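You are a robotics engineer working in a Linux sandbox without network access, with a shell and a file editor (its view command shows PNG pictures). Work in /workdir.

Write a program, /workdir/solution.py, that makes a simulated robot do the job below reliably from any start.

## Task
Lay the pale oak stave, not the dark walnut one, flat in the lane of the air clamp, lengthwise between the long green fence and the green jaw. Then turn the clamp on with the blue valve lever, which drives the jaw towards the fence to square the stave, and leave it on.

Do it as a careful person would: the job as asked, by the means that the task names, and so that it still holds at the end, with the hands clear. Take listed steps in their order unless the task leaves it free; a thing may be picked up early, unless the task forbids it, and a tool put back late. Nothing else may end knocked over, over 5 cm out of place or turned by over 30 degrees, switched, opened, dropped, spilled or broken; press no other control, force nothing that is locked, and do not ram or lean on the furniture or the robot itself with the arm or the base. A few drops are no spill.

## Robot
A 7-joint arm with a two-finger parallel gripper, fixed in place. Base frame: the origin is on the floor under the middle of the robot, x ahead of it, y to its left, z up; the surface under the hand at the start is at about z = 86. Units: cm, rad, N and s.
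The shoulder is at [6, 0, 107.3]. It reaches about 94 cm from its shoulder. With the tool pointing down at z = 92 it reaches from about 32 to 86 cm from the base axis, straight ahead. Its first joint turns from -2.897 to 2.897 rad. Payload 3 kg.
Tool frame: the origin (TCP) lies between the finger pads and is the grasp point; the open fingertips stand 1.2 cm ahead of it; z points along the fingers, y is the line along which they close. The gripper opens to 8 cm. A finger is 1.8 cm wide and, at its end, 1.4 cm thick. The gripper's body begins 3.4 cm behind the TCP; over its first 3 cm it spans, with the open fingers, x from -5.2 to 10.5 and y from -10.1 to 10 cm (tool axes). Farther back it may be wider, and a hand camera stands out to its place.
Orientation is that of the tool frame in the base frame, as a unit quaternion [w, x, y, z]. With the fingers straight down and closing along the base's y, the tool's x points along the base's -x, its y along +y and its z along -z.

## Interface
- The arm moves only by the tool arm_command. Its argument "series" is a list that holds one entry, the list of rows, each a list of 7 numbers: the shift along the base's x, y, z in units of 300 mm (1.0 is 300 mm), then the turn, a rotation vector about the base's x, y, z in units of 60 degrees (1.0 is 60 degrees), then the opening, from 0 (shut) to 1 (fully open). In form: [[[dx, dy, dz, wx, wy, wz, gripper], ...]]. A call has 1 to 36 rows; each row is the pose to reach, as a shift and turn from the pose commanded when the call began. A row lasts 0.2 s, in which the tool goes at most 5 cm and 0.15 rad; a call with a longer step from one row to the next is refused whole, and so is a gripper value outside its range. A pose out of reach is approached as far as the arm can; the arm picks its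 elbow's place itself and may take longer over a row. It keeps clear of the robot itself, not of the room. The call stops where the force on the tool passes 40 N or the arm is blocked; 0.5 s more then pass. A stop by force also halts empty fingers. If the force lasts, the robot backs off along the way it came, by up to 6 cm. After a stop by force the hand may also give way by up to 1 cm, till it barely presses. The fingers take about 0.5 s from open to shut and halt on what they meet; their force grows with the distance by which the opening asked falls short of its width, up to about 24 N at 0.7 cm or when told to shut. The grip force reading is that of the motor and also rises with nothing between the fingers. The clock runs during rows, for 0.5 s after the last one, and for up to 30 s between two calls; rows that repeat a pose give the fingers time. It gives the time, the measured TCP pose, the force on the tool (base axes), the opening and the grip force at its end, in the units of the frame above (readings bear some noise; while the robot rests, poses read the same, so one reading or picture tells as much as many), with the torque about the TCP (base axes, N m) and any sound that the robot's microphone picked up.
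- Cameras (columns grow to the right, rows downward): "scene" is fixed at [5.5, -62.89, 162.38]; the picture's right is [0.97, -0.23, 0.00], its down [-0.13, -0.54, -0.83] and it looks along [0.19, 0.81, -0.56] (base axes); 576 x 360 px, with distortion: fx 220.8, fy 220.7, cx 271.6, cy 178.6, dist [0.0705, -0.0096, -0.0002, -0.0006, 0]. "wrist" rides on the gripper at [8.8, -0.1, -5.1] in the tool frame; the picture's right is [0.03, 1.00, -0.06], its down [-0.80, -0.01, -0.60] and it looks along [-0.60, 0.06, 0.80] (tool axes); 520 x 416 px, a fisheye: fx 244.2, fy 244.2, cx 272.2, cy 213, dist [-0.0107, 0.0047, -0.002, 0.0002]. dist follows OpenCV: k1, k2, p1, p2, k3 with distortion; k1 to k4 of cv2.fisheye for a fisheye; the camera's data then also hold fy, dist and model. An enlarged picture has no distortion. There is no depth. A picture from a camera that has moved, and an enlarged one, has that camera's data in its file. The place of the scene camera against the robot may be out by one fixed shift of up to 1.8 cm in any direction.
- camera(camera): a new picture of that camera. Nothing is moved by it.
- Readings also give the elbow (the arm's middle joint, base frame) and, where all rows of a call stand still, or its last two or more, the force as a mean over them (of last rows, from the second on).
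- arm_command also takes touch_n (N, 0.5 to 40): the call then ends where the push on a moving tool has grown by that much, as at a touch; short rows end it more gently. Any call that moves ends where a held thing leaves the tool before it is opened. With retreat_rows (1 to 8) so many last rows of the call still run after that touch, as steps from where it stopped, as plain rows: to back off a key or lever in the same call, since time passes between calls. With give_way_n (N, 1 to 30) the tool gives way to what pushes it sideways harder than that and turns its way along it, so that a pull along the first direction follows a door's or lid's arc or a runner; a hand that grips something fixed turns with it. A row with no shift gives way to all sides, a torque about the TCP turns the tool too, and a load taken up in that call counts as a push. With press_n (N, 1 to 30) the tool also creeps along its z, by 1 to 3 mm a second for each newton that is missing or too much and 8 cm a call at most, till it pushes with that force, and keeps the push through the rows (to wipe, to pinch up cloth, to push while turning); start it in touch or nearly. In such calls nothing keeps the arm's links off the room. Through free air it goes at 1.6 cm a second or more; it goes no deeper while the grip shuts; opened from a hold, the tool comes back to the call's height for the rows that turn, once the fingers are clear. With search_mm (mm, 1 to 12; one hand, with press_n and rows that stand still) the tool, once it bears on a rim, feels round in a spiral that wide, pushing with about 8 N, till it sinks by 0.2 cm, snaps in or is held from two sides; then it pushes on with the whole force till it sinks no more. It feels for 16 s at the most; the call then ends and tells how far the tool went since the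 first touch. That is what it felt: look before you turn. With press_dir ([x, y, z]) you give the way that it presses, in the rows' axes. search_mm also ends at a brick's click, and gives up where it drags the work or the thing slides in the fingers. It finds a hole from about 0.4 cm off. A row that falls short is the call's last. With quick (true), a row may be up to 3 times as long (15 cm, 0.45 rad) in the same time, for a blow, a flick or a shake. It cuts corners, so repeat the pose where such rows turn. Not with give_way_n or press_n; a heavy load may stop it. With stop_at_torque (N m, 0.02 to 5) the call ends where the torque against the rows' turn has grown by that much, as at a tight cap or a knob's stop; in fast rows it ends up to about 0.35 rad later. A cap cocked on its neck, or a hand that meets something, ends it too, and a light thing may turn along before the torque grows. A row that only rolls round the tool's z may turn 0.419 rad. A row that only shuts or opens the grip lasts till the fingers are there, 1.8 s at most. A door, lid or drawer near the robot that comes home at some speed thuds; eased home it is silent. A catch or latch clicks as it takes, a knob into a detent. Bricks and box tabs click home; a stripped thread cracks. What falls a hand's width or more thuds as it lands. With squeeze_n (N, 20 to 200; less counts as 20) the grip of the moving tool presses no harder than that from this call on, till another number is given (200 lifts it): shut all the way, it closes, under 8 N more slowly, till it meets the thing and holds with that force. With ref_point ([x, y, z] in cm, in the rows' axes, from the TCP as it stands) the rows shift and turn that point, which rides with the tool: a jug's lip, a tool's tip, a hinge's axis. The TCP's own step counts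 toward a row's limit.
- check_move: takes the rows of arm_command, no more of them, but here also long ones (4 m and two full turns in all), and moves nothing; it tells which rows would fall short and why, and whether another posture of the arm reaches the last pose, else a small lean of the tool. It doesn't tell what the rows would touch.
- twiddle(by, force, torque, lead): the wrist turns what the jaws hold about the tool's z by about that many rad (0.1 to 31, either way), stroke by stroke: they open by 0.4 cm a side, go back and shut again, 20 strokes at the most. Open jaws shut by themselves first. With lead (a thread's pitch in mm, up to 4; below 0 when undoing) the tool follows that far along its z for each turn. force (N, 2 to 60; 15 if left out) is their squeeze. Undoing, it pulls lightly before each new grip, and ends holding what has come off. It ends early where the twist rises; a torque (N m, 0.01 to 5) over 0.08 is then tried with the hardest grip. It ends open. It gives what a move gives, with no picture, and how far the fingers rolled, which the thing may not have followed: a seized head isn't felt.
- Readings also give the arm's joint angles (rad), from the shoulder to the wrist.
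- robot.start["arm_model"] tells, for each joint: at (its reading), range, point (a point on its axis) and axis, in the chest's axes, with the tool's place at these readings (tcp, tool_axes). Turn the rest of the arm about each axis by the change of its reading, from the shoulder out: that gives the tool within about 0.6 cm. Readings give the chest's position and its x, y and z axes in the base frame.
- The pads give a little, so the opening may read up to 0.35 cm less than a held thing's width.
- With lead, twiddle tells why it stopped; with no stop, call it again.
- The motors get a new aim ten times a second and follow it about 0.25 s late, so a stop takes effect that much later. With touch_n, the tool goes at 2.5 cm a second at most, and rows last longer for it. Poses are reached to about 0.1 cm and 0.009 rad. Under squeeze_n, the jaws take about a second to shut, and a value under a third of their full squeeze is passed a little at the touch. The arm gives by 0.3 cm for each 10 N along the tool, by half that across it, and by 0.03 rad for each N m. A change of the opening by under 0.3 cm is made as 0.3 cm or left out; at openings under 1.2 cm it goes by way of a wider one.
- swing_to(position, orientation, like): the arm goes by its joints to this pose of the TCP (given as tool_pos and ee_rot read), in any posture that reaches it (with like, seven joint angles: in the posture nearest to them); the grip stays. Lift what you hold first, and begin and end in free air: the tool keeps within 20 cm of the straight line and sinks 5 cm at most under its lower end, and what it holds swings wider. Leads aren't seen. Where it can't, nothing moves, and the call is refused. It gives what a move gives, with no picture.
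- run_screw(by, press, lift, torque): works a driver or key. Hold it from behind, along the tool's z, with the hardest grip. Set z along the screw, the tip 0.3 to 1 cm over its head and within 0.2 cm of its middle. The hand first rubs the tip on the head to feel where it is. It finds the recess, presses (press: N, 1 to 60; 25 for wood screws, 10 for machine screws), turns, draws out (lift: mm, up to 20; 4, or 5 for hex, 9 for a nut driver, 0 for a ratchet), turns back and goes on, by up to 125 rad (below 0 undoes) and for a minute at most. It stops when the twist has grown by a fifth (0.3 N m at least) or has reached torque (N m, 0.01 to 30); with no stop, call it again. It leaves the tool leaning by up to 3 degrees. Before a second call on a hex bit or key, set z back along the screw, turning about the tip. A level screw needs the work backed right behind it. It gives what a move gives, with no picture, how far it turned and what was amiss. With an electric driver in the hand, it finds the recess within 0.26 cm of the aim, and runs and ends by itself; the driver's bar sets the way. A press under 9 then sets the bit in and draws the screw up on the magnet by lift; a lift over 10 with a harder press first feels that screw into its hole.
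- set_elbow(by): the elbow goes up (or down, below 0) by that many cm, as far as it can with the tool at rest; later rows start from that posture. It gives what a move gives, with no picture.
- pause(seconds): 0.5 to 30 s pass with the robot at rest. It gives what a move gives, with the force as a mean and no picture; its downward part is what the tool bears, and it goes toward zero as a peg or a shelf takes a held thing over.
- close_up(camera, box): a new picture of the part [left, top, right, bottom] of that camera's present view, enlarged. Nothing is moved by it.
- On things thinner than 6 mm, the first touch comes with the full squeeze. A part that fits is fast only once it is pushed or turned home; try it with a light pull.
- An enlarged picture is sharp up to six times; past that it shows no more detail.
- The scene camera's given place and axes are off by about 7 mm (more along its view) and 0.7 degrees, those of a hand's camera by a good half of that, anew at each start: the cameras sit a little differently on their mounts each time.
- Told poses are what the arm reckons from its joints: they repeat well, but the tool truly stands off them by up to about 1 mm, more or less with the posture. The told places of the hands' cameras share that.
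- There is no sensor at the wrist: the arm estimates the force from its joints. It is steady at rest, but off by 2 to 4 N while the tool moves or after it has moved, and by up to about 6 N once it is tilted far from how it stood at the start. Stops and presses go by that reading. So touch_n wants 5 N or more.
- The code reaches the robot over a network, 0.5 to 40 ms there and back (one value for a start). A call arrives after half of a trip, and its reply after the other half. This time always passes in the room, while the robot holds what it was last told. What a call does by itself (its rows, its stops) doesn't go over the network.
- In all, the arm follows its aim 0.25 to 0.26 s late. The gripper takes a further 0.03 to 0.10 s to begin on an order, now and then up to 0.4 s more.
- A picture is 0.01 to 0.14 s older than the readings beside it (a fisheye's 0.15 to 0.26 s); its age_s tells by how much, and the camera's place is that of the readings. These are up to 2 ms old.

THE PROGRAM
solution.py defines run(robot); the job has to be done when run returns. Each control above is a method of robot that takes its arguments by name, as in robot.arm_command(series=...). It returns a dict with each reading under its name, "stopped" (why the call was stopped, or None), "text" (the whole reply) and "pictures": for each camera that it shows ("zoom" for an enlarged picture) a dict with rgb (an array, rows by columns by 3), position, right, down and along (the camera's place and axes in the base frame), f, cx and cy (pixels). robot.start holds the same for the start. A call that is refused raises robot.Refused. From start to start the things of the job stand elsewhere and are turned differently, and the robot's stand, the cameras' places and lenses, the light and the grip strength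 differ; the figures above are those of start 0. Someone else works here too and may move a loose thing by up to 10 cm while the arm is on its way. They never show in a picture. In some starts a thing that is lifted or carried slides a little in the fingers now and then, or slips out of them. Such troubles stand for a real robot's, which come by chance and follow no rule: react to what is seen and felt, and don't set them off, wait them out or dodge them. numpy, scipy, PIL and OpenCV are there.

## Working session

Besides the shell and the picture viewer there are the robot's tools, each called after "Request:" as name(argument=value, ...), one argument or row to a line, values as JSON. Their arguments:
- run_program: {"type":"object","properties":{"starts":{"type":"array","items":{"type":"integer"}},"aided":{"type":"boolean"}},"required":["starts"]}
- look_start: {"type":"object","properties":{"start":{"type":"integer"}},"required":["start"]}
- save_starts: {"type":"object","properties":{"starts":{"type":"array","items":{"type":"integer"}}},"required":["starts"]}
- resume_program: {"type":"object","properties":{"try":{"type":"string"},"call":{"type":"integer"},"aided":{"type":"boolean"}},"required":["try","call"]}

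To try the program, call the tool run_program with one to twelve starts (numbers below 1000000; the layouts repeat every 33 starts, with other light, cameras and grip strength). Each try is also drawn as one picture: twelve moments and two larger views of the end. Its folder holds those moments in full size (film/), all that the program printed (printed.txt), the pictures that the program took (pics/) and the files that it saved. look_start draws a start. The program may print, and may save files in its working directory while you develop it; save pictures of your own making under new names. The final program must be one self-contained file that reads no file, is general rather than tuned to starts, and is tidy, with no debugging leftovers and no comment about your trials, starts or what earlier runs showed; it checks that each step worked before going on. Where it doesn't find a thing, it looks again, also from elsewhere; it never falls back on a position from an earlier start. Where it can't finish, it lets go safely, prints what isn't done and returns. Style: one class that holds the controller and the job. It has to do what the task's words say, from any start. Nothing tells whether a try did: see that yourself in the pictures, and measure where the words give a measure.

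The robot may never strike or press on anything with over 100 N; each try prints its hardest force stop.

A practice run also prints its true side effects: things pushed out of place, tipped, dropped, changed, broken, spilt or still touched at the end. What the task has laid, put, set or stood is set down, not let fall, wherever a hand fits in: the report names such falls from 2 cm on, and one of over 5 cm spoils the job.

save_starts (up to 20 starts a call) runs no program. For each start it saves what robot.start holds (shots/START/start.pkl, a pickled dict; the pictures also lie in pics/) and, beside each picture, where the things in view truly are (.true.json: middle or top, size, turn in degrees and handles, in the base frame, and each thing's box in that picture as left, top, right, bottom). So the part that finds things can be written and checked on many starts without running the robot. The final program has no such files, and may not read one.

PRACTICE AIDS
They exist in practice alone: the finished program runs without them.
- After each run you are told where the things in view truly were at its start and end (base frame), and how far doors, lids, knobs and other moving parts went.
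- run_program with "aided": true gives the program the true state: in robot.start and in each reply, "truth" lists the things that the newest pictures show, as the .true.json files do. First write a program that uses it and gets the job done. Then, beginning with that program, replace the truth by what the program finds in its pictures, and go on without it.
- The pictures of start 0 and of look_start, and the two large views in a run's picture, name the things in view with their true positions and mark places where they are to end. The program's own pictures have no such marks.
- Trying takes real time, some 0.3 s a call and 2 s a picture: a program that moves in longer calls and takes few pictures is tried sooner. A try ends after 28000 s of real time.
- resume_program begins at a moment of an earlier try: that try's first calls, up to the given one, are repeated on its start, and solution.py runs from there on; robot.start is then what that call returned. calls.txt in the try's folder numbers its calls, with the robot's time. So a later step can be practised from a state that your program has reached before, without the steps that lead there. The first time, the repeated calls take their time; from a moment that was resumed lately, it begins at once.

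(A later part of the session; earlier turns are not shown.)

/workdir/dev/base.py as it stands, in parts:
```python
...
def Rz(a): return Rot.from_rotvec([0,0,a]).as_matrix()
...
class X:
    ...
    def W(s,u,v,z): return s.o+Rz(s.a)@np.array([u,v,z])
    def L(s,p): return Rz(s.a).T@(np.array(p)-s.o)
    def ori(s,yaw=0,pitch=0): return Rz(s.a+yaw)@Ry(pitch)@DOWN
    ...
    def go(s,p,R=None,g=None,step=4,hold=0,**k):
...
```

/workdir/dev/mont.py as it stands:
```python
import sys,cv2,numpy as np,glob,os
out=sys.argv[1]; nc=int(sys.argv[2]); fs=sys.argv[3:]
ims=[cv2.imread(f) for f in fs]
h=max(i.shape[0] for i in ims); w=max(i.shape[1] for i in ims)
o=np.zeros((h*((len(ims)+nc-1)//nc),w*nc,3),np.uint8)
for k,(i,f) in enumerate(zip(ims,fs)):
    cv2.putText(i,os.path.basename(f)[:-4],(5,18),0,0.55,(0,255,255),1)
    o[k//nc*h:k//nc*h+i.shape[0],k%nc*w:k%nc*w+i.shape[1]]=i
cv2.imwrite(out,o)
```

Request:
run_program(
  starts=[2,4,16,28],
  aided=true,
)

```text
start 2: the program ran to its end; ended at 129 s after 51 calls; force stops 0; side effects: none; picture: runs/007_start2/film.png
truly, at the start (base frame, cm): oak stave middle [62.6, 22.1, 88.1], turned 49.0 degrees; air clamp bed top [60.1, 47.2, 88.6], turned 44.0 degrees; air clamp valve middle [31.9, 60.8, 97.6], turned to 0.0 degrees (shut 0.0, open 90.0)
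truly, at the end (base frame, cm): oak stave middle [56.0, 43.2, 90.1], turned 44.0 degrees; air clamp bed top [60.1, 47.2, 88.6], turned 44.0 degrees; air clamp valve middle [25.9, 61.1, 97.6], turned to 85.7 degrees (shut 0.0, open 90.0); air clamp jaw middle [52.4, 55.1, 90.5], slid to 0.0 (shut 0.0, open 11.0); walnut stave middle [85.3, 44.0, 88.1], turned 43.0 degrees; stave tenons drawer middle [66.4, 39.3, 68.2], slid to 0.0 (shut 0.0, open 40.8)
truly, parts that move: air clamp valve turns from 0 (shut) to 90 (open) degrees: 0 at the start, 0 to 85.7 on the way, 85.7 at the end; air clamp jaw slides from 0 (shut) to 110 (open) mm: 0 at the start, 0 to 0 on the way, 0 at the end; stave tenons drawer slides from 0 (shut) to 408 (open) mm: 0 at the start, 0 to 0 on the way, 0 at the end
0]]
go [-10.98  35.23   9.2 ] -> [-10.43  33.99   9.12] F [  7.8 -20.8  -1.9] T [-0.03 -0.15  0.18] gap 0.0 18.6 stop None t 51.3
["joints allow a turn about the tool's z of"] , 1.0]]
go [-12.04  35.84   9.2 ] -> [-11.4   34.83   9.14] F [ 12.3 -17.3   0.7] T [0.08 0.2  0.06] gap 0.0 18.9 stop None t 52.6
["joints allow a turn about the tool's z of"] , 1.0]]
go [-13.19  36.26   9.2 ] -> [-12.51  35.29   9.14] F [ 14.8 -15.   -2.1] T [ 0.   -0.08  0.21] gap 0.0 19.0 stop None t 54.0
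["joints allow a turn about the tool's z of"] 
go [-11.69  35.26   9.2 ] -> [-11.72  35.3    9.13] F [-0.4  2.2  0.1] T [-0.21  0.06 -0.15] gap 0.0 19.0 stop None t 54.7
go [-11.69  35.26  17.2 ] -> [-11.66  35.16  17.19] F [-0.   1.6 -1.4] T [-0.28  0.14 -0.16] gap 0.0 18.9 stop None t 55.6
    [('oak stave', None, array([-5.73,  0.01,  1.5 ])), ('air clamp valve', 85.7, array([-14.71,  33.86,   9.  ])), ('air clamp jaw', 0.0, array([ 0.02, 11.03,  1.9 ]))]
go [-12.  10.  22.] -> [-11.99   9.96  21.97] F [ 1.   2.1 -1.4] T [-0.29  0.19 -0.14] gap 8.0 0.2 stop None t 57.6
go [-4. 13. 17.] -> [-3.97 12.98 16.91] F [-0.3 -0.   0.4] T [-0.03 -0.18 -0.04] gap 8.0 0.0 stop None t 58.9
    [('oak stave', None, array([-5.73,  0.01,  1.5 ])), ('air clamp valve', 85.7, array([-14.71,  33.86,   9.  ])), ('air clamp jaw', 0.0, array([ 0.02, 11.03,  1.9 ])), ('walnut stave', None, array([ 15.77, -19.92,  -0.5 ])), ('stave tenons drawer', 0.0, array([ -1.03, -10.05, -20.4 ]))]
go [-35.   0.  40.] -> [-35.05   0.04  40.  ] F [-0.1  0.4 -1.1] T [-0.15 -0.05 -0.05] gap 8.0 0.1 stop None t 61.9
    [('oak stave', None, array([-5.73,  0.01,  1.5 ])), ('air clamp valve', 85.7, array([-14.71,  33.86,   9.  ]))]
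go [-4. 13. 17.] -> [-4.03 12.97 16.91] F [0.1 1.5 0.2] T [-0.1  -0.11  0.09] gap 8.0 0.0 stop None t 125.9
    [('oak stave', None, array([-5.73,  0.01,  1.5 ])), ('air clamp valve', 85.7, array([-14.71,  33.86,   9.  ])), ('air clamp jaw', 0.0, array([ 0.02, 11.03,  1.9 ])), ('walnut stave', None, array([ 15.77, -19.92,  -0.5 ])), ('stave tenons drawer', 0.0, array([ -1.03, -10.05, -20.4 ]))]
go [-12.  -0.  22.] -> [-12.    -0.06  21.95] F [0.4 0.9 0.8] T [-0.03  0.13 -0.04] gap 8.0 0.0 stop None t 128.5
    [('oak stave', None, array([-5.73,  0.01,  1.5 ])), ('air clamp valve', 85.7, array([-14.71,  33.86,   9.  ])), ('air clamp jaw', 0.0, array([ 0.02, 11.03,  1.9 ])), ('walnut stave', None, array([ 15.77, -19.92,  -0.5 ])), ('stave tenons drawer', 0.0, array([ -1.03, -10.05, -20.4 ]))]

start 4: the program ran to its end; ended at 127 s after 51 calls; force stops 0; side effects: none; picture: runs/007_start4/film.png
truly, at the start (base frame, cm): oak stave middle [68.8, 14.6, 88.4], turned 47.0 degrees; air clamp bed top [65.7, 40.7, 88.9], turned 43.0 degrees; air clamp valve middle [37.7, 54.8, 97.9], turned to 0.0 degrees (shut 0.0, open 90.0)
truly, at the end (base frame, cm): oak stave middle [65.5, 40.6, 90.4], turned 43.0 degrees; air clamp bed top [65.7, 40.7, 88.9], turned 43.0 degrees; air clamp valve middle [31.6, 55.1, 97.9], turned to 88.1 degrees (shut 0.0, open 90.0); air clamp jaw middle [58.1, 48.7, 90.8], slid to 0.0 (shut 0.0, open 11.0); walnut stave middle [93.0, 37.6, 88.4], turned 46.0 degrees; stave tenons drawer middle [71.9, 32.7, 68.5], slid to 0.0 (shut 0.0, open 40.8)
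truly, parts that move: air clamp valve turns from 0 (shut) to 90 (open) degrees: 0 at the start, 0 to 88.1 on the way, 88.1 at the end; air clamp jaw slides from 0 (shut) to 110 (open) mm: 0 at the start, 0 to 0 on the way, 0 at the end; stave tenons drawer slides from 0 (shut) to 408 (open) mm: 0 at the start, 0 to 0 on the way, 0 at the end
.98  35.23   9.2 ] -> [-10.57  34.21   9.14] F [  7.5 -17.7  -0.6] T [-0.01  0.06  0.08] gap 0.0 17.8 stop None t 50.1
["joints allow a turn about the tool's z of"] , 1.0]]
go [-12.04  35.84   9.2 ] -> [-11.55  34.97   9.14] F [  9.7 -15.4   0. ] T [-0.07  0.05  0.05] gap 0.0 17.4 stop None t 51.4
["joints allow a turn about the tool's z of"] , 1.0]]
go [-13.19  36.26   9.2 ] -> [-12.65  35.41   9.15] F [ 12.7 -13.2  -1.6] T [-0.03 -0.09  0.09] gap 0.0 17.8 stop None t 52.7
["joints allow a turn about the tool's z of"] 
go [-11.69  35.26   9.2 ] -> [-11.7   35.29   9.17] F [ 0.7 -0.1 -0.4] T [0.02 0.01 0.01] gap 0.0 18.2 stop None t 53.5
go [-11.69  35.26  17.2 ] -> [-11.73  35.23  17.18] F [ 0.1  0.1 -0.8] T [ 0.13  0.02 -0.1 ] gap 0.0 17.3 stop None t 54.4
    [('oak stave', None, array([-0.21,  0.06,  1.5 ])), ('air clamp valve', 88.1, array([-14.84,  33.91,   9.  ])), ('air clamp jaw', 0.0, array([-0.01, 11.03,  1.9 ]))]
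go [-12.  10.  22.] -> [-11.96  10.01  22.07] F [ 1.   0.5 -1. ] T [ 0.    0.19 -0.15] gap 7.99 0.0 stop None t 56.3
go [-4. 13. 17.] -> [-4.01 13.04 16.93] F [ 0.8  0.9 -0.9] T [ 0.   -0.04 -0.11] gap 7.99 0.0 stop None t 57.7
    [('oak stave', None, array([-0.21,  0.06,  1.5 ])), ('air clamp valve', 88.1, array([-14.84,  33.91,   9.  ])), ('air clamp jaw', 0.0, array([-0.01, 11.03,  1.9 ])), ('stave tenons drawer', 0.0, array([ -1.  , -10.07, -20.4 ])), ('walnut stave', None, array([ 17.68, -21.03,  -0.5 ]))]
go [-35.   0.  40.] -> [-35.04   0.02  39.93] F [-0.8  0.8 -1. ] T [-0.04 -0.01 -0.05] gap 7.99 0.0 stop None t 60.4
    [('oak stave', None, array([-0.21,  0.06,  1.5 ])), ('air clamp valve', 88.1, array([-14.84,  33.91,   9.  ]))]
go [-4. 13. 17.] -> [-4.02 12.99 16.96] F [ 0.9 -1.2 -0.5] T [ 0.15  0.05 -0.06] gap 7.99 0.0 stop None t 124.6
    [('oak stave', None, array([-0.21,  0.06,  1.5 ])), ('air clamp valve', 88.1, array([-14.84,  33.91,   9.  ])), ('air clamp jaw', 0.0, array([-0.01, 11.03,  1.9 ])), ('walnut stave', None, array([ 17.68, -21.03,  -0.5 ])), ('stave tenons drawer', 0.0, array([ -1.  , -10.07, -20.4 ]))]
go [-12.  -0.  22.] -> [-12.02   0.04  21.96] F [ 0.7  0.3 -1. ] T [ 0.11 -0.    0.05] gap 7.99 0.1 stop None t 127.1
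    [('oak stave', None, array([-0.21,  0.06,  1.5 ])), ('air clamp valve', 88.1, array([-14.84,  33.91,   9.  ])), ('air clamp jaw', 0.0, array([-0.01, 11.03,  1.9 ])), ('walnut stave', None, array([ 17.68, -21.03,  -0.5 ])), ('stave tenons drawer', 0.0, array([ -1.  , -10.07, -20.4 ]))]

start 16: the program ran to its end; ended at 127 s after 51 calls; force stops 0; side effects: none; picture: runs/007_start16/film.png
truly, at the start (base frame, cm): oak stave middle [61.9, 22.7, 87.3], turned 54.0 degrees; air clamp bed top [56.6, 47.0, 87.8], turned 48.0 degrees; air clamp valve middle [27.6, 58.9, 96.8], turned to 0.0 degrees (shut 0.0, open 90.0)
truly, at the end (base frame, cm): oak stave middle [56.1, 44.1, 89.3], turned 48.0 degrees; air clamp bed top [56.6, 47.0, 87.8], turned 48.0 degrees; air clamp valve middle [21.6, 58.8, 96.8], turned to 85.3 degrees (shut 0.0, open 90.0); air clamp jaw middle [48.4, 54.4, 89.6], slid to 0.0 (shut 0.0, open 11.0); walnut stave middle [82.4, 47.8, 87.3], turned 51.0 degrees; stave tenons drawer middle [63.3, 39.5, 67.4], slid to 0.0 (shut 0.0, open 40.8)
truly, parts that move: air clamp valve turns from 0 (shut) to 90 (open) degrees: 0 at the start, 0 to 85.3 on the way, 85.3 at the end; air clamp jaw slides from 0 (shut) to 110 (open) mm: 0 at the start, 0 to 0 on the way, 0 at the end; stave tenons drawer slides from 0 (shut) to 408 (open) mm: 0 at the start, 0 to 0 on the way, 0 at the end
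, 1.0]]
go [-10.98  35.23   9.2 ] -> [-10.43  34.04   9.16] F [  8.  -23.8  -2.1] T [0.06 0.   0.23] gap 0.0 22.5 stop None t 49.7
["joints allow a turn about the tool's z of"] , 1.0]]
go [-12.04  35.84   9.2 ] -> [-11.38  34.71   9.15] F [ 13.2 -21.9   0. ] T [0.2  0.17 0.24] gap 0.0 22.6 stop None t 51.0
["joints allow a turn about the tool's z of"] , 1.0]]
go [-13.19  36.26   9.2 ] -> [-12.44  35.24   9.14] F [ 15.5 -18.2  -3. ] T [0.08 0.06 0.08] gap 0.0 22.0 stop None t 52.3
["joints allow a turn about the tool's z of"] 
go [-11.69  35.26   9.2 ] -> [-11.74  35.26   9.14] F [-0.1 -0.2 -0.4] T [0.06 0.1  0.12] gap 0.0 22.4 stop None t 53.1
go [-11.69  35.26  17.2 ] -> [-11.73  35.35  17.27] F [0.1 0.8 0.6] T [-0.18  0.14  0.05] gap 0.0 22.4 stop None t 54.1
    [('oak stave', None, array([-2.49, -1.57,  1.5 ])), ('air clamp valve', 85.3, array([-14.65,  33.91,   9.  ])), ('air clamp jaw', 0.0, array([ 0.01, 11.05,  1.8 ]))]
go [-12.  10.  22.] -> [-12.07  10.    22.01] F [-0.1  0.1 -0.3] T [0.01 0.12 0.04] gap 7.97 0.0 stop None t 56.1
go [-4. 13. 17.] -> [-4.07 13.07 16.96] F [ 0.8 -0.4 -0.8] T [-0.02  0.16  0.07] gap 7.97 0.0 stop None t 57.5
    [('oak stave', None, array([-2.49, -1.57,  1.5 ])), ('air clamp valve', 85.3, array([-14.65,  33.91,   9.  ])), ('air clamp jaw', 0.0, array([ 0.01, 11.05,  1.8 ])), ('walnut stave', None, array([ 17.86, -18.64,  -0.5 ])), ('stave tenons drawer', 0.0, array([ -1.09, -10.  , -20.4 ]))]
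go [-35.   0.  40.] -> [-35.06   0.04  39.97] F [-0.1  1.2 -0.9] T [-0.09  0.22  0.09] gap 7.97 0.1 stop None t 60.3
    [('oak stave', None, array([-2.49, -1.57,  1.5 ])), ('air clamp valve', 85.3, array([-14.65,  33.91,   9.  ]))]
go [-4. 13. 17.] -> [-4.06 13.09 16.9 ] F [-0.3  0.4  0.6] T [ 0.04  0.05 -0.12] gap 7.97 0.0 stop None t 124.4
    [('oak stave', None, array([-2.49, -1.57,  1.5 ])), ('air clamp valve', 85.3, array([-14.65,  33.91,   9.  ])), ('air clamp jaw', 0.0, array([ 0.01, 11.05,  1.8 ])), ('walnut stave', None, array([ 17.86, -18.64,  -0.5 ])), ('stave tenons drawer', 0.0, array([ -1.09, -10.  , -20.4 ]))]
go [-12.   0.  22.] -> [-12.     0.04  21.99] F [-0.5  0.7  0.4] T [-0.03  0.01  0.06] gap 7.97 0.1 stop None t 126.9
    [('oak stave', None, array([-2.49, -1.57,  1.5 ])), ('air clamp valve', 85.3, array([-14.65,  33.91,   9.  ])), ('air clamp jaw', 0.0, array([ 0.01, 11.05,  1.8 ])), ('walnut stave', None, array([ 17.86, -18.64,  -0.5 ])), ('stave tenons drawer', 0.0, array([ -1.09, -10.  , -20.4 ]))]

start 28: the program ran to its end; ended at 129 s after 51 calls; force stops 0; side effects: none; picture: runs/007_start28/film.png
truly, at the start (base frame, cm): oak stave middle [66.4, 22.1, 87.7], turned 46.0 degrees; air clamp bed top [58.1, 48.4, 88.2], turned 49.0 degrees; air clamp valve middle [28.9, 59.8, 97.2], turned to 0.0 degrees (shut 0.0, open 90.0)
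truly, at the end (base frame, cm): oak stave middle [58.0, 48.5, 89.7], turned 49.0 degrees; air clamp bed top [58.1, 48.4, 88.2], turned 49.0 degrees; air clamp valve middle [22.9, 59.6, 97.2], turned to 86.4 degrees (shut 0.0, open 90.0); air clamp jaw middle [49.8, 55.6, 90.1], slid to 0.0 (shut 0.0, open 11.0); stave tenons drawer middle [65.0, 41.1, 67.8], slid to 0.0 (shut 0.0, open 40.8)
truly, parts that move: air clamp valve turns from 0 (shut) to 90 (open) degrees: 0 at the start, 0 to 86.4 on the way, 86.4 at the end; air clamp jaw slides from 0 (shut) to 110 (open) mm: 0 at the start, 0 to 0 on the way, 0 at the end; stave tenons drawer slides from 0 (shut) to 408 (open) mm: 0 at the start, 0 to 0 on the way, 0 at the end
]
go [-10.05  34.45   9.2 ] -> [-9.67 33.    9.15] F [  4.1 -27.4  -0.4] T [ 0.15 -0.2   0.19] gap 0.0 15.5 stop None t 50.2
["joints allow a turn about the tool's z of"] , 1.0]]
go [-10.98  35.23   9.2 ] -> [-10.49  33.85   9.14] F [  9.4 -25.    1.3] T [ 0.16 -0.19  0.05] gap 0.0 15.4 stop None t 51.5
["joints allow a turn about the tool's z of"] , 1.0]]
go [-12.04  35.84   9.2 ] -> [-11.46  34.69   9.15] F [ 12.2 -20.3   0. ] T [ 0.18 -0.15  0.09] gap 0.0 14.8 stop None t 52.9
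["joints allow a turn about the tool's z of"] , 1.0]]
go [-13.19  36.26   9.2 ] -> [-12.5   35.29   9.17] F [ 15.7 -17.6  -0.9] T [ 0.09 -0.04  0.15] gap 0.0 15.1 stop None t 54.2
["joints allow a turn about the tool's z of"] 
go [-11.69  35.26   9.2 ] -> [-11.77  35.29   9.17] F [-0.8 -0.2  0.1] T [-0.01 -0.26 -0.05] gap 0.0 15.0 stop None t 54.9
go [-11.69  35.26  17.2 ] -> [-11.81  35.29  17.21] F [ 0.6 -0.2  0.5] T [-0.02 -0.12 -0.06] gap 0.0 15.1 stop None t 55.8
    [('oak stave', None, array([0.01, 0.14, 1.5 ])), ('air clamp valve', 86.4, array([-14.71,  33.88,   9.  ])), ('air clamp jaw', 0.0, array([-0.03, 10.99,  1.9 ]))]
go [-12.  10.  22.] -> [-12.14   9.91  22.03] F [-0.3 -1.   0.7] T [ 0.16 -0.12 -0.02] gap 8.01 0.0 stop None t 57.8
go [-4. 13. 17.] -> [-4.12 12.99 16.99] F [-0.7 -0.1  0. ] T [-0.09 -0.08 -0.04] gap 8.01 0.0 stop None t 59.1
    [('oak stave', None, array([0.01, 0.14, 1.5 ])), ('air clamp valve', 86.4, array([-14.71,  33.88,   9.  ])), ('air clamp jaw', 0.0, array([-0.03, 10.99,  1.9 ])), ('stave tenons drawer', 0.0, array([ -0.96, -10.  , -20.4 ]))]
go [-35.  -0.  40.] -> [-35.12   0.    40.03] F [-0.8 -0.   1.1] T [ 0.07 -0.15  0.05] gap 8.01 0.0 stop None t 61.9
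    [('oak stave', None, array([0.01, 0.14, 1.5 ])), ('air clamp valve', 86.4, array([-14.71,  33.88,   9.  ]))]
go [-4. 13. 17.] -> [-4.1  13.04 17.01] F [-0.2 -1.  -0.3] T [ 0.11 -0.18 -0.03] gap 8.01 0.1 stop None t 126.0
    [('oak stave', None, array([0.01, 0.14, 1.5 ])), ('air clamp valve', 86.4, array([-14.71,  33.88,   9.  ])), ('air clamp jaw', 0.0, array([-0.03, 10.99,  1.9 ])), ('stave tenons drawer', 0.0, array([ -0.96, -10.  , -20.4 ]))]
go [-12.   0.  22.] -> [-12.06  -0.02  21.99] F [ 1.  -0.7  0.1] T [0.06 0.02 0.04] gap 8.01 0.0 stop None t 128.5
    [('oak stave', None, array([0.01, 0.14, 1.5 ])), ('air clamp valve', 86.4, array([-14.71,  33.88,   9.  ])), ('air clamp jaw', 0.0, array([-0.03, 10.99,  1.9 ])), ('stave tenons drawer', 0.0, array([ -0.96, -10.  , -20.4 ]))]
```

```bash
cd /workdir; for s in 2 16; do head -20 runs/007_start$s/printed.txt | cut -c1-125 | tail -14; done; fs=""; for s in 2 28; do fs="$fs $(ls runs/007_start$s/pics/*_wrist.png | tail -7 | sed -n '1p;4p;6p')"; done; python3 dev/mont.py pics/a.png 3 $fs
```

```text
go [-15. -18.  20.] -> [-14.98 -18.04  19.99] F [ 0.3  2.1 -0.7] T [-0.3   0.01  0.03] gap 8.0 0.1 stop None t 14.1
    [('oak stave', None, array([-15.77, -19.68,  -0.5 ])), ('air clamp valve', 0.0, array([-10.64,  29.45,   9.  ])), ('walnu
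go [-15. -18.   9.] -> [-15.03 -17.94   9.08] F [ 0.5  0.4 -0.2] T [-0.1   0.07  0.03] gap 8.0 0.0 stop None t 15.4
    [('oak stave', None, array([-15.77, -19.68,  -0.5 ])), ('air clamp valve', 0.0, array([-10.64,  29.45,   9.  ])), ('walnu
go [-15.77 -19.68   9.  ] -> [-15.77 -19.63   8.96] F [ 0.4  1.7 -1.4] T [-0.07  0.07 -0.03] gap 8.0 0.1 stop None t 16.2
go [-15.77 -19.68   4.  ] -> [-15.77 -19.72   4.08] F [-1.4  1.   1.9] T [-0.13 -0.2   0.06] gap 8.0 0.1 stop None t 17.1
go [-15.77 -19.68   0.8 ] -> [-15.74 -19.63   0.81] F [1.1 0.7 0.2] T [-0.02 -0.05 -0.07] gap 8.0 0.0 stop None t 19.5
go [-15.77 -19.68   0.8 ] -> [-15.75 -19.66   0.82] F [0.4 2.1 0.4] T [-0.16  0.1  -0.04] gap 6.06 25.9 stop None t 21.0
go [-15.77 -19.68   8.8 ] -> [-15.74 -19.68   8.83] F [ 0.3  1.8 -4.2] T [-0.32 -0.08 -0.12] gap 5.99 24.3 stop None t 22.3
go [0.  0.  8.9] -> [ 0.02 -0.01  8.94] F [ 0.9 -1.3 -1.8] T [ 0.06  0.09 -0.02] gap 5.99 25.3 stop None t 25.6
go [0.  0.  4.5] -> [0.03 0.09 4.49] F [-0.2  0.4 -2.8] T [-0.2  -0.02 -0.08] gap 5.99 24.9 stop None t 26.7
go [0. 0. 2.] -> [0.03 0.03 3.36] F [ 0.2  0.4 -0.1] T [-0.16 -0.07 -0.03] gap 5.99 25.5 stop stopped in row 7: the force on 
go [0.03 0.03 3.36] -> [0.03 0.03 3.36] F [-0.9  0.3 -0.1] T [-0.08 -0.15  0.01] gap 8.0 0.1 stop None t 30.2
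go [ 0.03  0.03 17.36] -> [ 0.02  0.01 17.35] F [-0.6  1.8 -1.2] T [-0.25 -0.12  0.14] gap 8.0 0.0 stop None t 31.5
go [-15. -18.  20.] -> [-15.05 -18.    19.98] F [-0.3  1.1 -0.4] T [-0.02 -0.04  0.04] gap 8.0 0.0 stop None t 14.0
    [('oak stave', None, array([-14.51, -20.2 ,  -0.5 ])), ('air clamp valve', 0.0, array([-10.56,  29.51,   9.  ])), ('air c
go [-15. -18.   9.] -> [-15.03 -17.95   9.05] F [ 1.2 -0.4  0.1] T [-0.07  0.19  0.01] gap 8.0 0.1 stop None t 15.3
    [('oak stave', None, array([-14.51, -20.2 ,  -0.5 ])), ('air clamp valve', 0.0, array([-10.56,  29.51,   9.  ])), ('air c
go [-14.51 -20.2    9.  ] -> [-14.46 -20.16   8.96] F [ 0.8 -0.5 -1. ] T [ 0.01  0.15 -0.06] gap 8.0 0.0 stop None t 16.0
go [-14.51 -20.2    4.  ] -> [-14.53 -20.21   4.03] F [ 1.4 -0.8  0.5] T [-0.02  0.24  0.07] gap 8.0 0.0 stop None t 17.0
go [-14.51 -20.2    0.8 ] -> [-14.52 -20.23   0.79] F [ 1.4 -0.6 -0.1] T [0.05 0.2  0.05] gap 8.0 0.1 stop None t 19.3
go [-14.51 -20.2    0.8 ] -> [-14.52 -20.22   0.78] F [ 0.8 -0.   0.3] T [-0.05  0.41  0.04] gap 5.98 31.7 stop None t 20.8
go [-14.51 -20.2    8.8 ] -> [-14.56 -20.19   8.8 ] F [-0.4  0.  -3.7] T [-0.07  0.09  0.04] gap 5.98 31.8 stop None t 22.1
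go [0.  0.  8.9] -> [-0.06 -0.01  8.92] F [ 0.  -0.8 -0.2] T [ 0.07  0.07 -0.04] gap 0.0 24.8 stop stopped in row 10: the hel
go [0.  0.  4.5] -> [ 0.04 -0.04  4.5 ] F [ 0.8  1.  -0.6] T [-0.03  0.14  0.  ] gap 0.0 25.1 stop None t 25.6
go [0. 0. 2.] -> [ 0.07 -0.06  4.2 ] F [ 0.9  0.8 -0.1] T [-0.03  0.16  0.21] gap 0.0 24.7 stop stopped in row 4: the force o
go [ 0.07 -0.06  4.2 ] -> [-0.01  0.03  4.22] F [ 1.4  0.3 -0.8] T [0.07 0.31 0.11] gap 8.0 0.0 stop None t 28.7
go [ 0.07 -0.06 18.2 ] -> [-0.06 -0.   18.21] F [0.4 1.2 0.1] T [-0.11  0.17  0.05] gap 8.0 0.0 stop None t 30.1
```

View /workdir/pics/a.png

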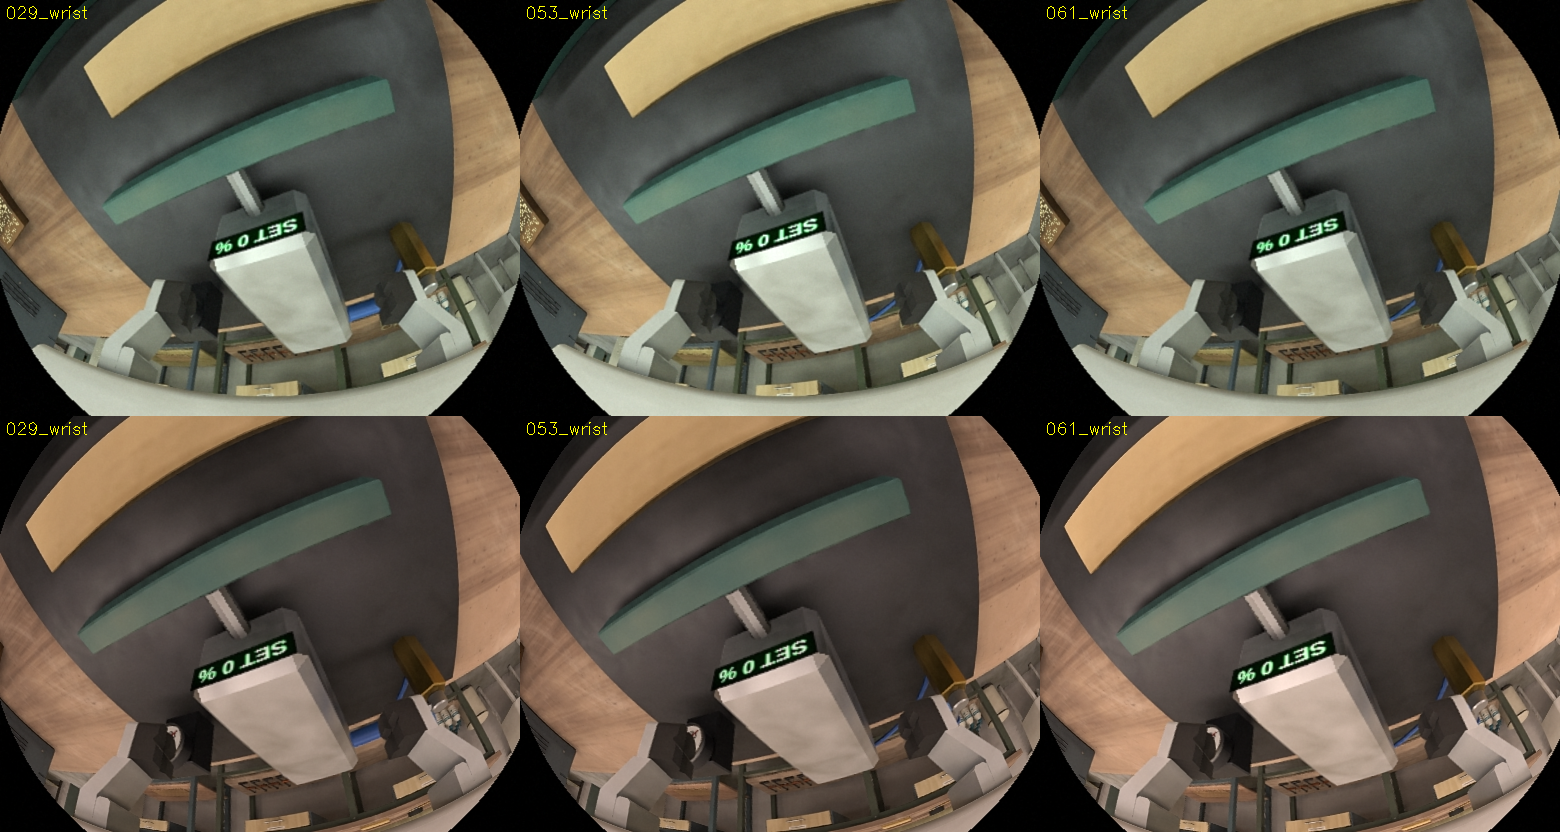

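```bash
cd /workdir; grep -h "the hel" runs/007_start16/printed.txt; cat dev/base.py > solution.py; cat >> solution.py <<'E'
import io,contextlib
def run(robot):
    b=io.StringIO()
    with contextlib.redirect_stdout(b): run2(robot)
    open('log.txt','w').write(b.getvalue())
def run2(robot):
    np.set_printoptions(precision=2,suppress=True)
    x=X(robot)
    mode={12:-4.0,13:4.5,14:None}[{26:12,22:13,45:14}[int(robot.start['tool_pos'][0])]]
    def truth(cam='wrist'):
        r=robot.camera(camera=cam); th={t['name']:t for t in r['truth']}
        print('   ',[(t['name'],t.get('now'),x.L(t['centre'])) for t in r['truth'] if 'centre' in t and 'drawer' not in t['name']])
        if 'oak stave' in th:
            t=th['oak stave']; c=x.L(t['centre']); y=(np.radians(t['yaw'])-x.a+np.pi/2)%np.pi-np.pi/2
            return c,y
    def display():
        x.go(x.W(-4,8,20),x.ori(0.9,-0.2),hold=1); truth(); robot.close_up(camera='wrist',box=[180,140,340,300])
    for (u,v,z,yaw,pitch) in [(-20,0,30,0,0.3),(-15,-5,22,1.5,0),(-15,5,22,-1.5,0),(-15,-18,20,0,0.3),(-15,-18,9,0,0)]:
        x.go(x.W(u,v,z),x.ori(yaw,pitch),hold=1); r=truth()
    c,y=r
    if mode is not None:
        x.go(x.W(c[0],c[1],9),x.ori(y)); truth(); x.go(x.W(c[0],c[1],4)); truth(); x.go(x.W(c[0],c[1],0.8),step=0.4,touch_n=7); truth()
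        x.go(x.p,g=0,hold=3); truth()
        x.go(x.p+[0,0,8],step=2); truth()
        x.go(x.W(0,mode,8.9),x.ori(0),step=2.5); truth()
        x.go(x.W(0,mode,4.5),step=2); x.go(x.W(0,mode,2),step=0.25,touch_n=6)
        x.go(x.p,g=0.85,hold=3)
    x.go(x.p+[-0,0,12]); truth(); display()
    x.go(x.W(-12,10,20),x.ori(np.pi/2),g=0); x.go(x.W(-8,26,16)); truth(); x.go(x.W(-8,26,9.2),step=0.5,touch_n=7)
    for t in list(range(-15,80,10))+[79,82]:
        l=x.go(x.W(-15+7*np.cos(np.radians(t)),29.5+7*np.sin(np.radians(t)),9.2),step=0.4)
        if x.last['stopped']: break
    robot.pause(seconds=10)
    x.go(x.p+Rz(x.a)@[2.5,-1,0]); x.go(x.p+[0,0,8]); truth()
    x.go(x.W(-12,10,22),x.ori(np.pi/2),g=1); robot.pause(seconds=30); display()
    x.go(x.W(-12,0,22),x.ori(0),g=1); truth()
E
```

```text
go [0.  0.  8.9] -> [-0.06 -0.01  8.92] F [ 0.  -0.8 -0.2] T [ 0.07  0.07 -0.04] gap 0.0 24.8 stop stopped in row 10: the held thing left the tool; the commanded pose is now the measured one t 24.5
```

Request:
run_program(
  starts=[12,13,14],
  aided=true,
)

```text
start 12: the program ran to its end; ended at 105 s after 57 calls; force stops 0; side effects: stave a was dropped, not set down; oak stave was let fall 8 cm into its place; picture: runs/008_start12/film.png
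truly, at the start (base frame, cm): oak stave middle [72.3, 15.4, 88.3], turned 39.0 degrees; air clamp bed top [68.6, 40.6, 88.8], turned 43.0 degrees; air clamp valve middle [40.8, 55.2, 97.8], turned to 0.0 degrees (shut 0.0, open 90.0)
truly, at the end (base frame, cm): oak stave middle [72.2, 22.2, 88.3], turned 42.0 degrees; air clamp bed top [68.6, 40.6, 88.8], turned 43.0 degrees; air clamp valve middle [34.7, 55.4, 97.8], turned to 90.0 degrees (shut 0.0, open 90.0); air clamp jaw middle [61.2, 48.7, 90.7], slid to 0.0 (shut 0.0, open 11.0); walnut stave middle [94.2, 37.9, 88.3], turned 45.0 degrees
truly, parts that move: air clamp valve turns from 0 (shut) to 90 (open) degrees: 0 at the start, 0 to 90 on the way, 90 at the end; air clamp jaw slides from 0 (shut) to 110 (open) mm: 0 at the start, 0 to 0 on the way, 0 at the end; stave tenons drawer slides from 0 (shut) to 408 (open) mm: 39.6 at the start, 39.6 to 39.6 on the way, 39.6 at the end

start 13: the program ran to its end; ended at 107 s after 57 calls; force stops 0; side effects: none; picture: runs/008_start13/film.png
truly, at the start (base frame, cm): oak stave middle [73.8, 13.1, 87.4], turned 45.0 degrees; air clamp bed top [70.2, 39.9, 88.0], turned 42.0 degrees; air clamp valve middle [42.7, 54.9, 97.0], turned to 0.0 degrees (shut 0.0, open 90.0)
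truly, at the end (base frame, cm): oak stave middle [66.4, 11.7, 87.4], turned 45.0 degrees; air clamp bed top [70.2, 39.9, 88.0], turned 42.0 degrees; air clamp valve middle [36.5, 55.3, 97.0], turned to 90.0 degrees (shut 0.0, open 90.0); air clamp jaw middle [62.9, 48.1, 89.8], slid to -0.0 (shut 0.0, open 11.0); walnut stave middle [96.4, 31.9, 87.4], turned 42.0 degrees
truly, parts that move: air clamp valve turns from 0 (shut) to 90 (open) degrees: 0 at the start, 0 to 90 on the way, 90 at the end; air clamp jaw slides from 0 (shut) to 110 (open) mm: 0 at the start, 0 to 0 on the way, -0 at the end; stave tenons drawer slides from 0 (shut) to 408 (open) mm: 78.2 at the start, 78.2 to 78.2 on the way, 78.2 at the end

start 14: the program ran to its end; ended at 91 s after 42 calls; force stops 1, the hardest at 41 N; side effects: none; picture: runs/008_start14/film.png
truly, at the start (base frame, cm): oak stave middle [70.9, 13.0, 87.8], turned 44.0 degrees; air clamp bed top [69.6, 39.9, 88.3], turned 40.0 degrees; air clamp valve middle [42.6, 55.9, 97.3], turned to 0.0 degrees (shut 0.0, open 90.0)
truly, at the end (base frame, cm): oak stave middle [70.9, 13.0, 87.8], turned 44.0 degrees; air clamp bed top [69.6, 39.9, 88.3], turned 40.0 degrees; air clamp valve middle [36.5, 56.5, 97.3], turned to 90.0 degrees (shut 0.0, open 90.0); air clamp jaw middle [62.6, 48.3, 90.1], slid to 0.0 (shut 0.0, open 11.0); walnut stave middle [95.7, 34.0, 87.8], turned 34.0 degrees
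truly, parts that move: air clamp valve turns from 0 (shut) to 90 (open) degrees: 0 at the start, 0 to 90 on the way, 90 at the end; air clamp jaw slides from 0 (shut) to 110 (open) mm: 0 at the start, 0 to 0 on the way, 0 at the end; stave tenons drawer slides from 0 (shut) to 408 (open) mm: 0 at the start, 0 to 0 on the way, 0 at the end
```

```bash
cd /workdir; for s in 12 13; do echo == $s; sed -n '2,26p' runs/008_start$s/log.txt | sed "s/, ('air.*//; s/, ('wal.*//; s/ T \[[^]]*\]//" | cut -c1-150; done; grep -B3 -A2 "passed" runs/008_start14/log.txt | cut -c1-140;  python3 dev/mont.py pics/a.png 4 runs/008_start1[34]/pics/*zoom.png
```

```text
== 12
    [('oak stave', None, array([-14.31, -21.07,  -0.5 ]))
go [-15.  -5.  22.] -> [-14.98  -5.    22.  ] F [-0.6 -0.4  0.1] gap 7.99 0.0 stop None t 5.3
    [('oak stave', None, array([-14.31, -21.07,  -0.5 ]))
go [-15.   5.  22.] -> [-15.03   5.04  21.99] F [ 0.8 -0.3  1.5] gap 7.99 0.1 stop None t 10.9
    [('oak stave', None, array([-14.31, -21.07,  -0.5 ]))
go [-15. -18.  20.] -> [-15.02 -17.93  19.99] F [ 1.   0.5 -0.3] gap 7.99 0.0 stop None t 14.1
    [('oak stave', None, array([-14.31, -21.07,  -0.5 ]))
go [-15. -18.   9.] -> [-15.05 -18.     9.06] F [-2.4  0.7  0.2] gap 7.99 0.1 stop None t 15.7
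    [('oak stave', None, array([-14.31, -21.07,  -0.5 ]))
go [-14.31 -21.07   9.  ] -> [-14.27 -21.03   8.95] F [0.1 0.1 0.9] gap 7.99 0.0 stop None t 16.5
    [('oak stave', None, array([-14.31, -21.07,  -0.5 ]))
go [-14.31 -21.07   4.  ] -> [-14.27 -21.04   4.08] F [ 0.2 -0.2  0.1] gap 7.99 0.0 stop None t 17.5
    [('oak stave', None, array([-14.31, -21.07,  -0.5 ]))
go [-14.31 -21.07   0.8 ] -> [-14.28 -21.03   0.86] F [-1.8  0.8  1.5] gap 7.99 0.1 stop None t 19.9
    [('oak stave', None, array([-14.31, -21.07,  -0.5 ]))
go [-14.31 -21.07   0.8 ] -> [-14.28 -21.01   0.85] F [-1.8  1.8  1.2] gap 5.98 42.0 stop None t 21.4
    [('oak stave', None, array([-14.31, -21.07,  -0.5 ]))
go [-14.31 -21.07   8.8 ] -> [-14.32 -21.03   8.82] F [ 0.4 -0.1 -3.1] gap 5.98 42.1 stop None t 23.0
    [('oak stave', None, array([-14.38, -21.  ,   7.5 ]))
go [-0.  -4.   8.9] -> [ -6.53 -11.82   8.83] F [ 0.2  0.5 -0.5] gap 0.0 32.3 stop stopped in row 5: the held thing left the tool; the commanded pose 
    [('oak stave', None, array([ -9.79, -15.99,  -0.5 ]))
go [-0.  -4.   4.5] -> [ 0.02 -3.98  4.52] F [-0.7 -0.9  0.1] gap 0.0 32.4 stop None t 26.2
go [-0. -4.  2.] -> [ 0.   -3.98  2.02] F [ 0.1  0.6 -0.7] gap 0.0 31.3 stop None t 28.7
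go [-0. -4.  2.] -> [ 0.04 -3.77  2.09] F [0.5 3.6 0.7] gap 6.76 0.0 stop None t 30.5
go [-0. -4. 14.] -> [-0.03 -3.96 14.01] F [ 0.3  0.3 -0.8] gap 6.8 0.0 stop None t 31.6
== 13
    [('oak stave', None, array([-15.1 , -22.43,  -0.6 ]))
go [-15.  -5.  22.] -> [-15.01  -5.01  21.95] F [ 0.8 -1.5 -0.3] gap 8.0 0.1 stop None t 5.7
    [('oak stave', None, array([-15.1 , -22.43,  -0.6 ]))
go [-15.   5.  22.] -> [-15.     5.01  21.99] F [ 0.5 -0.   1.6] gap 8.0 0.1 stop None t 11.2
    [('oak stave', None, array([-15.1 , -22.43,  -0.6 ]))
go [-15. -18.  20.] -> [-15.   -18.01  20.04] F [-1.1 -1.2 -1. ] gap 8.0 0.1 stop None t 14.3
    [('oak stave', None, array([-15.1 , -22.43,  -0.6 ]))
go [-15. -18.   9.] -> [-15.03 -17.98   9.  ] F [-0.9 -1.   0.7] gap 8.0 0.0 stop None t 15.7
    [('oak stave', None, array([-15.1 , -22.43,  -0.6 ]))
go [-15.1  -22.43   9.  ] -> [-15.09 -22.42   8.98] F [-1.8 -0.4 -0.4] gap 8.0 0.0 stop None t 16.6
    [('oak stave', None, array([-15.1 , -22.43,  -0.6 ]))
go [-15.1  -22.43   4.  ] -> [-15.09 -22.47   4.03] F [-0.2 -0.9  0.3] gap 8.0 0.0 stop None t 17.5
    [('oak stave', None, array([-19.95, -19.46,  -0.6 ]))
go [-15.1  -22.43   0.8 ] -> [-15.11 -22.47   2.25] F [ 0.5 -1.9  0. ] gap 8.0 0.0 stop stopped in row 8: the force on the tool changed by as much as 
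    [('oak stave', None, array([-21.65, -18.36,  -0.6 ]))
go [-15.11 -22.47   2.25] -> [-15.1  -22.42   2.22] F [-0.4 -1.5 -0.4] gap 0.0 18.2 stop None t 21.4
    [('oak stave', None, array([-21.56, -18.56,  -0.6 ]))
go [-15.11 -22.47  10.25] -> [-15.1 -22.4  10.2] F [ 0.  -0.1 -1. ] gap 0.0 17.4 stop None t 22.7
    [('oak stave', None, array([-21.56, -18.56,  -0.6 ]))
go [0.  4.5 8.9] -> [0.03 4.58 8.79] F [-1.1 -1.6 -0.5] gap 0.0 18.2 stop None t 25.9
    [('oak stave', None, array([-21.56, -18.56,  -0.6 ]))
go [0.  4.5 4.5] -> [-0.02  4.55  4.49] F [-0.9 -1.5  0.5] gap 0.0 17.8 stop None t 27.1
go [0.  4.5 2. ] -> [0.07 4.57 1.93] F [-0.9  0.5  0.7] gap 0.0 18.1 stop None t 29.6
go [0.  4.5 2. ] -> [-0.03  4.13  1.96] F [-1.  -6.4  0. ] gap 6.66 0.2 stop None t 31.3
go [ 0.   4.5 14. ] -> [ 0.04  4.67 13.95] F [ 0.7 -1.  -0.2] gap 6.78 0.0 stop None t 33.2
go [-12.04  35.84   9.2 ] -> [-11.87  36.34   9.17] F [ 13.8 -18.8   2.2] T [-0.03 -0.    0.06] gap 0.0 17.2 stop None t 37.9
go [-13.19  36.26   9.2 ] -> [-12.91  36.87   9.18] F [ 16.5 -17.5  -1.2] T [ 0.07 -0.04  0.12] gap 0.0 17.6 stop None t 39.2
go [-13.66  36.37   9.2 ] -> [-13.04  36.89   9.18] F [ 27.2 -15.2  -2.6] T [-0.04 -0.16  0.12] gap 0.0 17.5 stop None t 40.1
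go [-14.03  36.43   9.2 ] -> [-12.93  36.91   9.12] F [ 8.8  0.5 -4.5] T [-0.2  -0.1  -0.14] gap 0.0 0.1 stop stopped in row 1: the force on
go [-10.43  35.91   9.12] -> [-10.71  36.01   9.27] F [0.7 0.6 1.8] T [-0.37  0.02 -0.02] gap 0.0 0.1 stop None t 52.3
go [-10.43  35.91  17.12] -> [-10.74  35.93  17.27] F [ 0.8 -1.4  0.6] T [ 0.02  0.22 -0.22] gap 0.0 0.1 stop None t 53.2
```

View /workdir/pics/a.png

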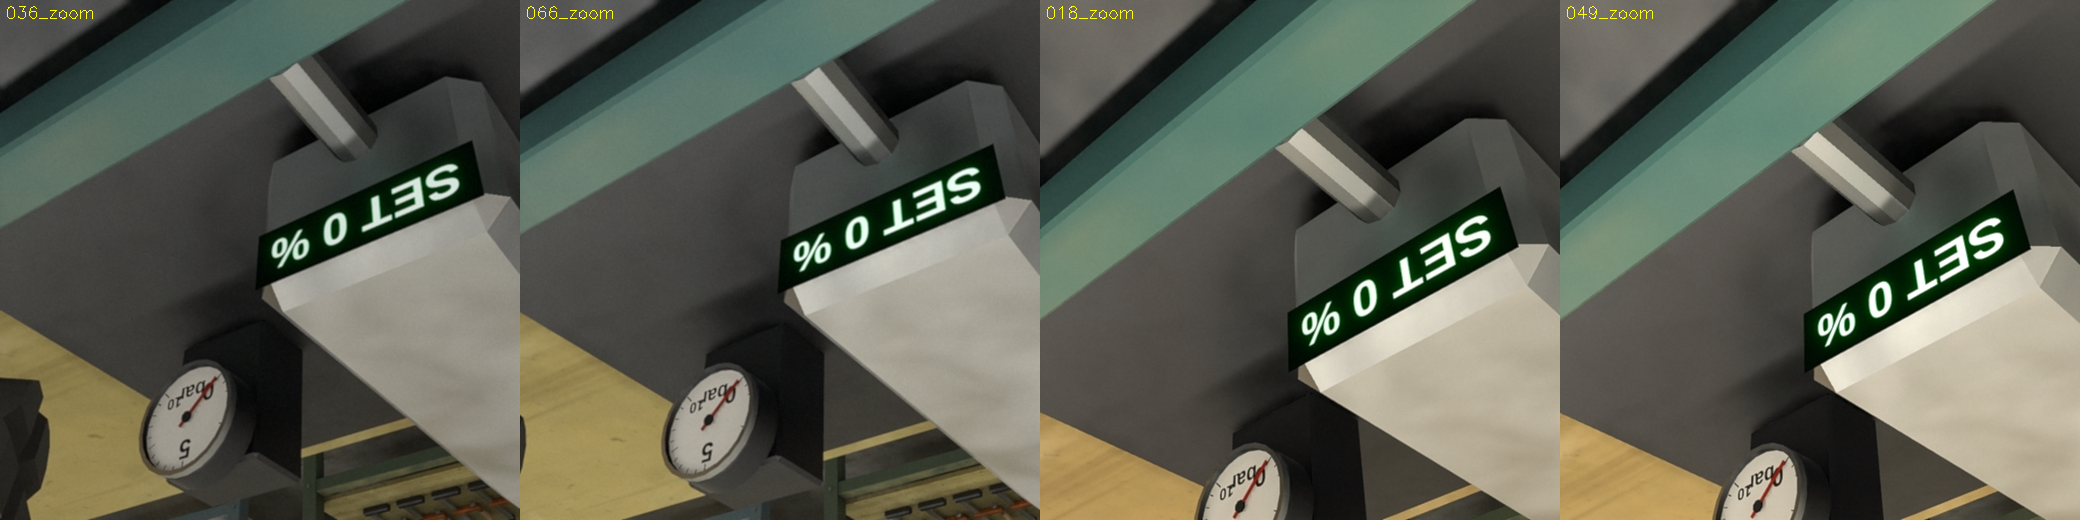

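```bash
cd /workdir; for s in 4 28; do head -20 runs/007_start$s/printed.txt | cut -c1-125 | tail -8 | head -6; done; cat dev/base.py > solution.py; cat >> solution.py <<'E'
import io,contextlib
def run(robot):
    b=io.StringIO()
    try:
        with contextlib.redirect_stdout(b): run2(robot)
    finally: open('log.txt','w').write(b.getvalue())
def run2(robot):
    np.set_printoptions(precision=2,suppress=True)
    x=X(robot)
    def truth(cam='wrist'):
        r=robot.camera(camera=cam); th={t['name']:t for t in r['truth']}
        if 'oak stave' in th:
            t=th['oak stave']; c=x.L(t['centre']); y=(np.radians(t['yaw'])-x.a+np.pi/2)%np.pi-np.pi/2
            print('     stave',c,'rel',c-x.L(x.last['tool_pos']),round(np.degrees(y)),t['tilt'])
            return c,y
    for (u,v,z,yaw,pitch) in [(-20,0,30,0,0.3),(-15,-5,22,1.5,0),(-15,5,22,-1.5,0),(-15,-18,20,0,0.3),(-15,-18,9,0,0)]:
        x.go(x.W(u,v,z),x.ori(yaw,pitch),hold=1); r=truth()
    c,y=r
    def grasp(end,z):
        for k in range(3):
            c,y=truth()
            d=np.array([np.cos(y),np.sin(y),0]); p=c+d*min(0,(-25.3-c[0])/d[0]) if end else c
            x.go(x.W(p[0],p[1],7),x.ori(y)); x.go(x.W(p[0],p[1],z),step=0.5,touch_n=7)
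            c2,y2=truth()
            if np.linalg.norm(c2-c)<0.5: break
            x.go(x.W(p[0],p[1],9))
        x.go(x.p,g=0,hold=3); truth(); return p,c,y
    p,c,y=grasp(True,0.8)
    s=np.linalg.norm((p-c)[:2])
    x.go(x.W(-19-s,-23.2,0.9),x.ori(0),step=1); x.go(x.p,g=1,hold=3); x.go(x.p+[0,0,8])
    p,c,y=grasp(False,-0.4)
    x.go(x.p+[0,0,7.5],step=2); truth()
    for k in range(2):
        x.go(x.W(0,0,7.1),x.ori(0),step=2.5); truth()
        if x.last['finger_gap']<3: break
        x.go(x.W(p[0],p[1],7.1),x.ori(0),step=2.5); truth()
        if x.last['finger_gap']<3: break
    else:
        x.go(x.W(p[0],p[1],-0.6),step=0.4,touch_n=6); x.go(x.p,g=1,hold=3)
    x.go(x.p+[0,0,12]); truth()
E
```

```text
go [-15.7  -21.08   0.8 ] -> [-15.73 -21.03   0.8 ] F [-0.4 -0.9 -0.6] T [ 0.1   0.   -0.01] gap 7.99 0.1 stop None t 20.0
go [-15.7  -21.08   0.8 ] -> [-15.75 -21.02   0.79] F [-0.3 -0.8 -0.7] T [ 0.14 -0.06 -0.03] gap 6.01 23.0 stop None t 21.5
go [-15.7  -21.08   8.8 ] -> [-15.7  -21.05   8.79] F [ 0.4 -0.1 -3.3] T [ 0.14 -0.05 -0.02] gap 6.01 22.9 stop None t 22.9
go [0.  0.  8.9] -> [0.01 0.07 8.87] F [ 1.1  0.5 -2.8] T [-0.09  0.06 -0.09] gap 6.01 22.8 stop None t 25.6
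go [0.  0.  4.5] -> [-0.    0.03  4.61] F [ 0.3 -0.1 -0.6] T [ 0.05 -0.02 -0.09] gap 5.97 0.1 stop None t 26.7
go [0. 0. 2.] -> [-0.02 -0.01  4.38] F [ 0.6 -0.1 -1. ] T [ 0.09  0.04 -0.16] gap 0.0 18.5 stop stopped in row 1: the held th
go [-14.36 -23.55   0.8 ] -> [-14.35 -23.54   0.84] F [ 0.1 -0.   1.3] T [ 0.04 -0.12  0.12] gap 8.01 0.1 stop None t 19.7
go [-14.36 -23.55   0.8 ] -> [-14.36 -23.54   0.85] F [-0.1  0.7  0.9] T [0.01 0.02 0.03] gap 5.98 20.8 stop None t 21.2
go [-14.36 -23.55   8.8 ] -> [-14.39 -23.56   8.78] F [ 0.1 -0.2 -2.8] T [ 0.06 -0.15  0.05] gap 5.98 21.1 stop None t 22.5
go [0.  0.  8.9] -> [ 0.03 -0.02  8.89] F [-1.2  0.  -3. ] T [ 0.12 -0.15 -0.16] gap 5.98 21.2 stop None t 25.6
go [0.  0.  4.5] -> [-0.02 -0.02  4.5 ] F [-1.3 -0.7 -2.5] T [ 0.02 -0.27 -0.07] gap 5.98 21.3 stop None t 26.7
go [0. 0. 2.] -> [ 0.07 -0.03  2.83] F [-0.8 -0.2 -0.4] T [-0.12 -0.12  0.06] gap 5.98 21.8 stop stopped in row 10: the force
```

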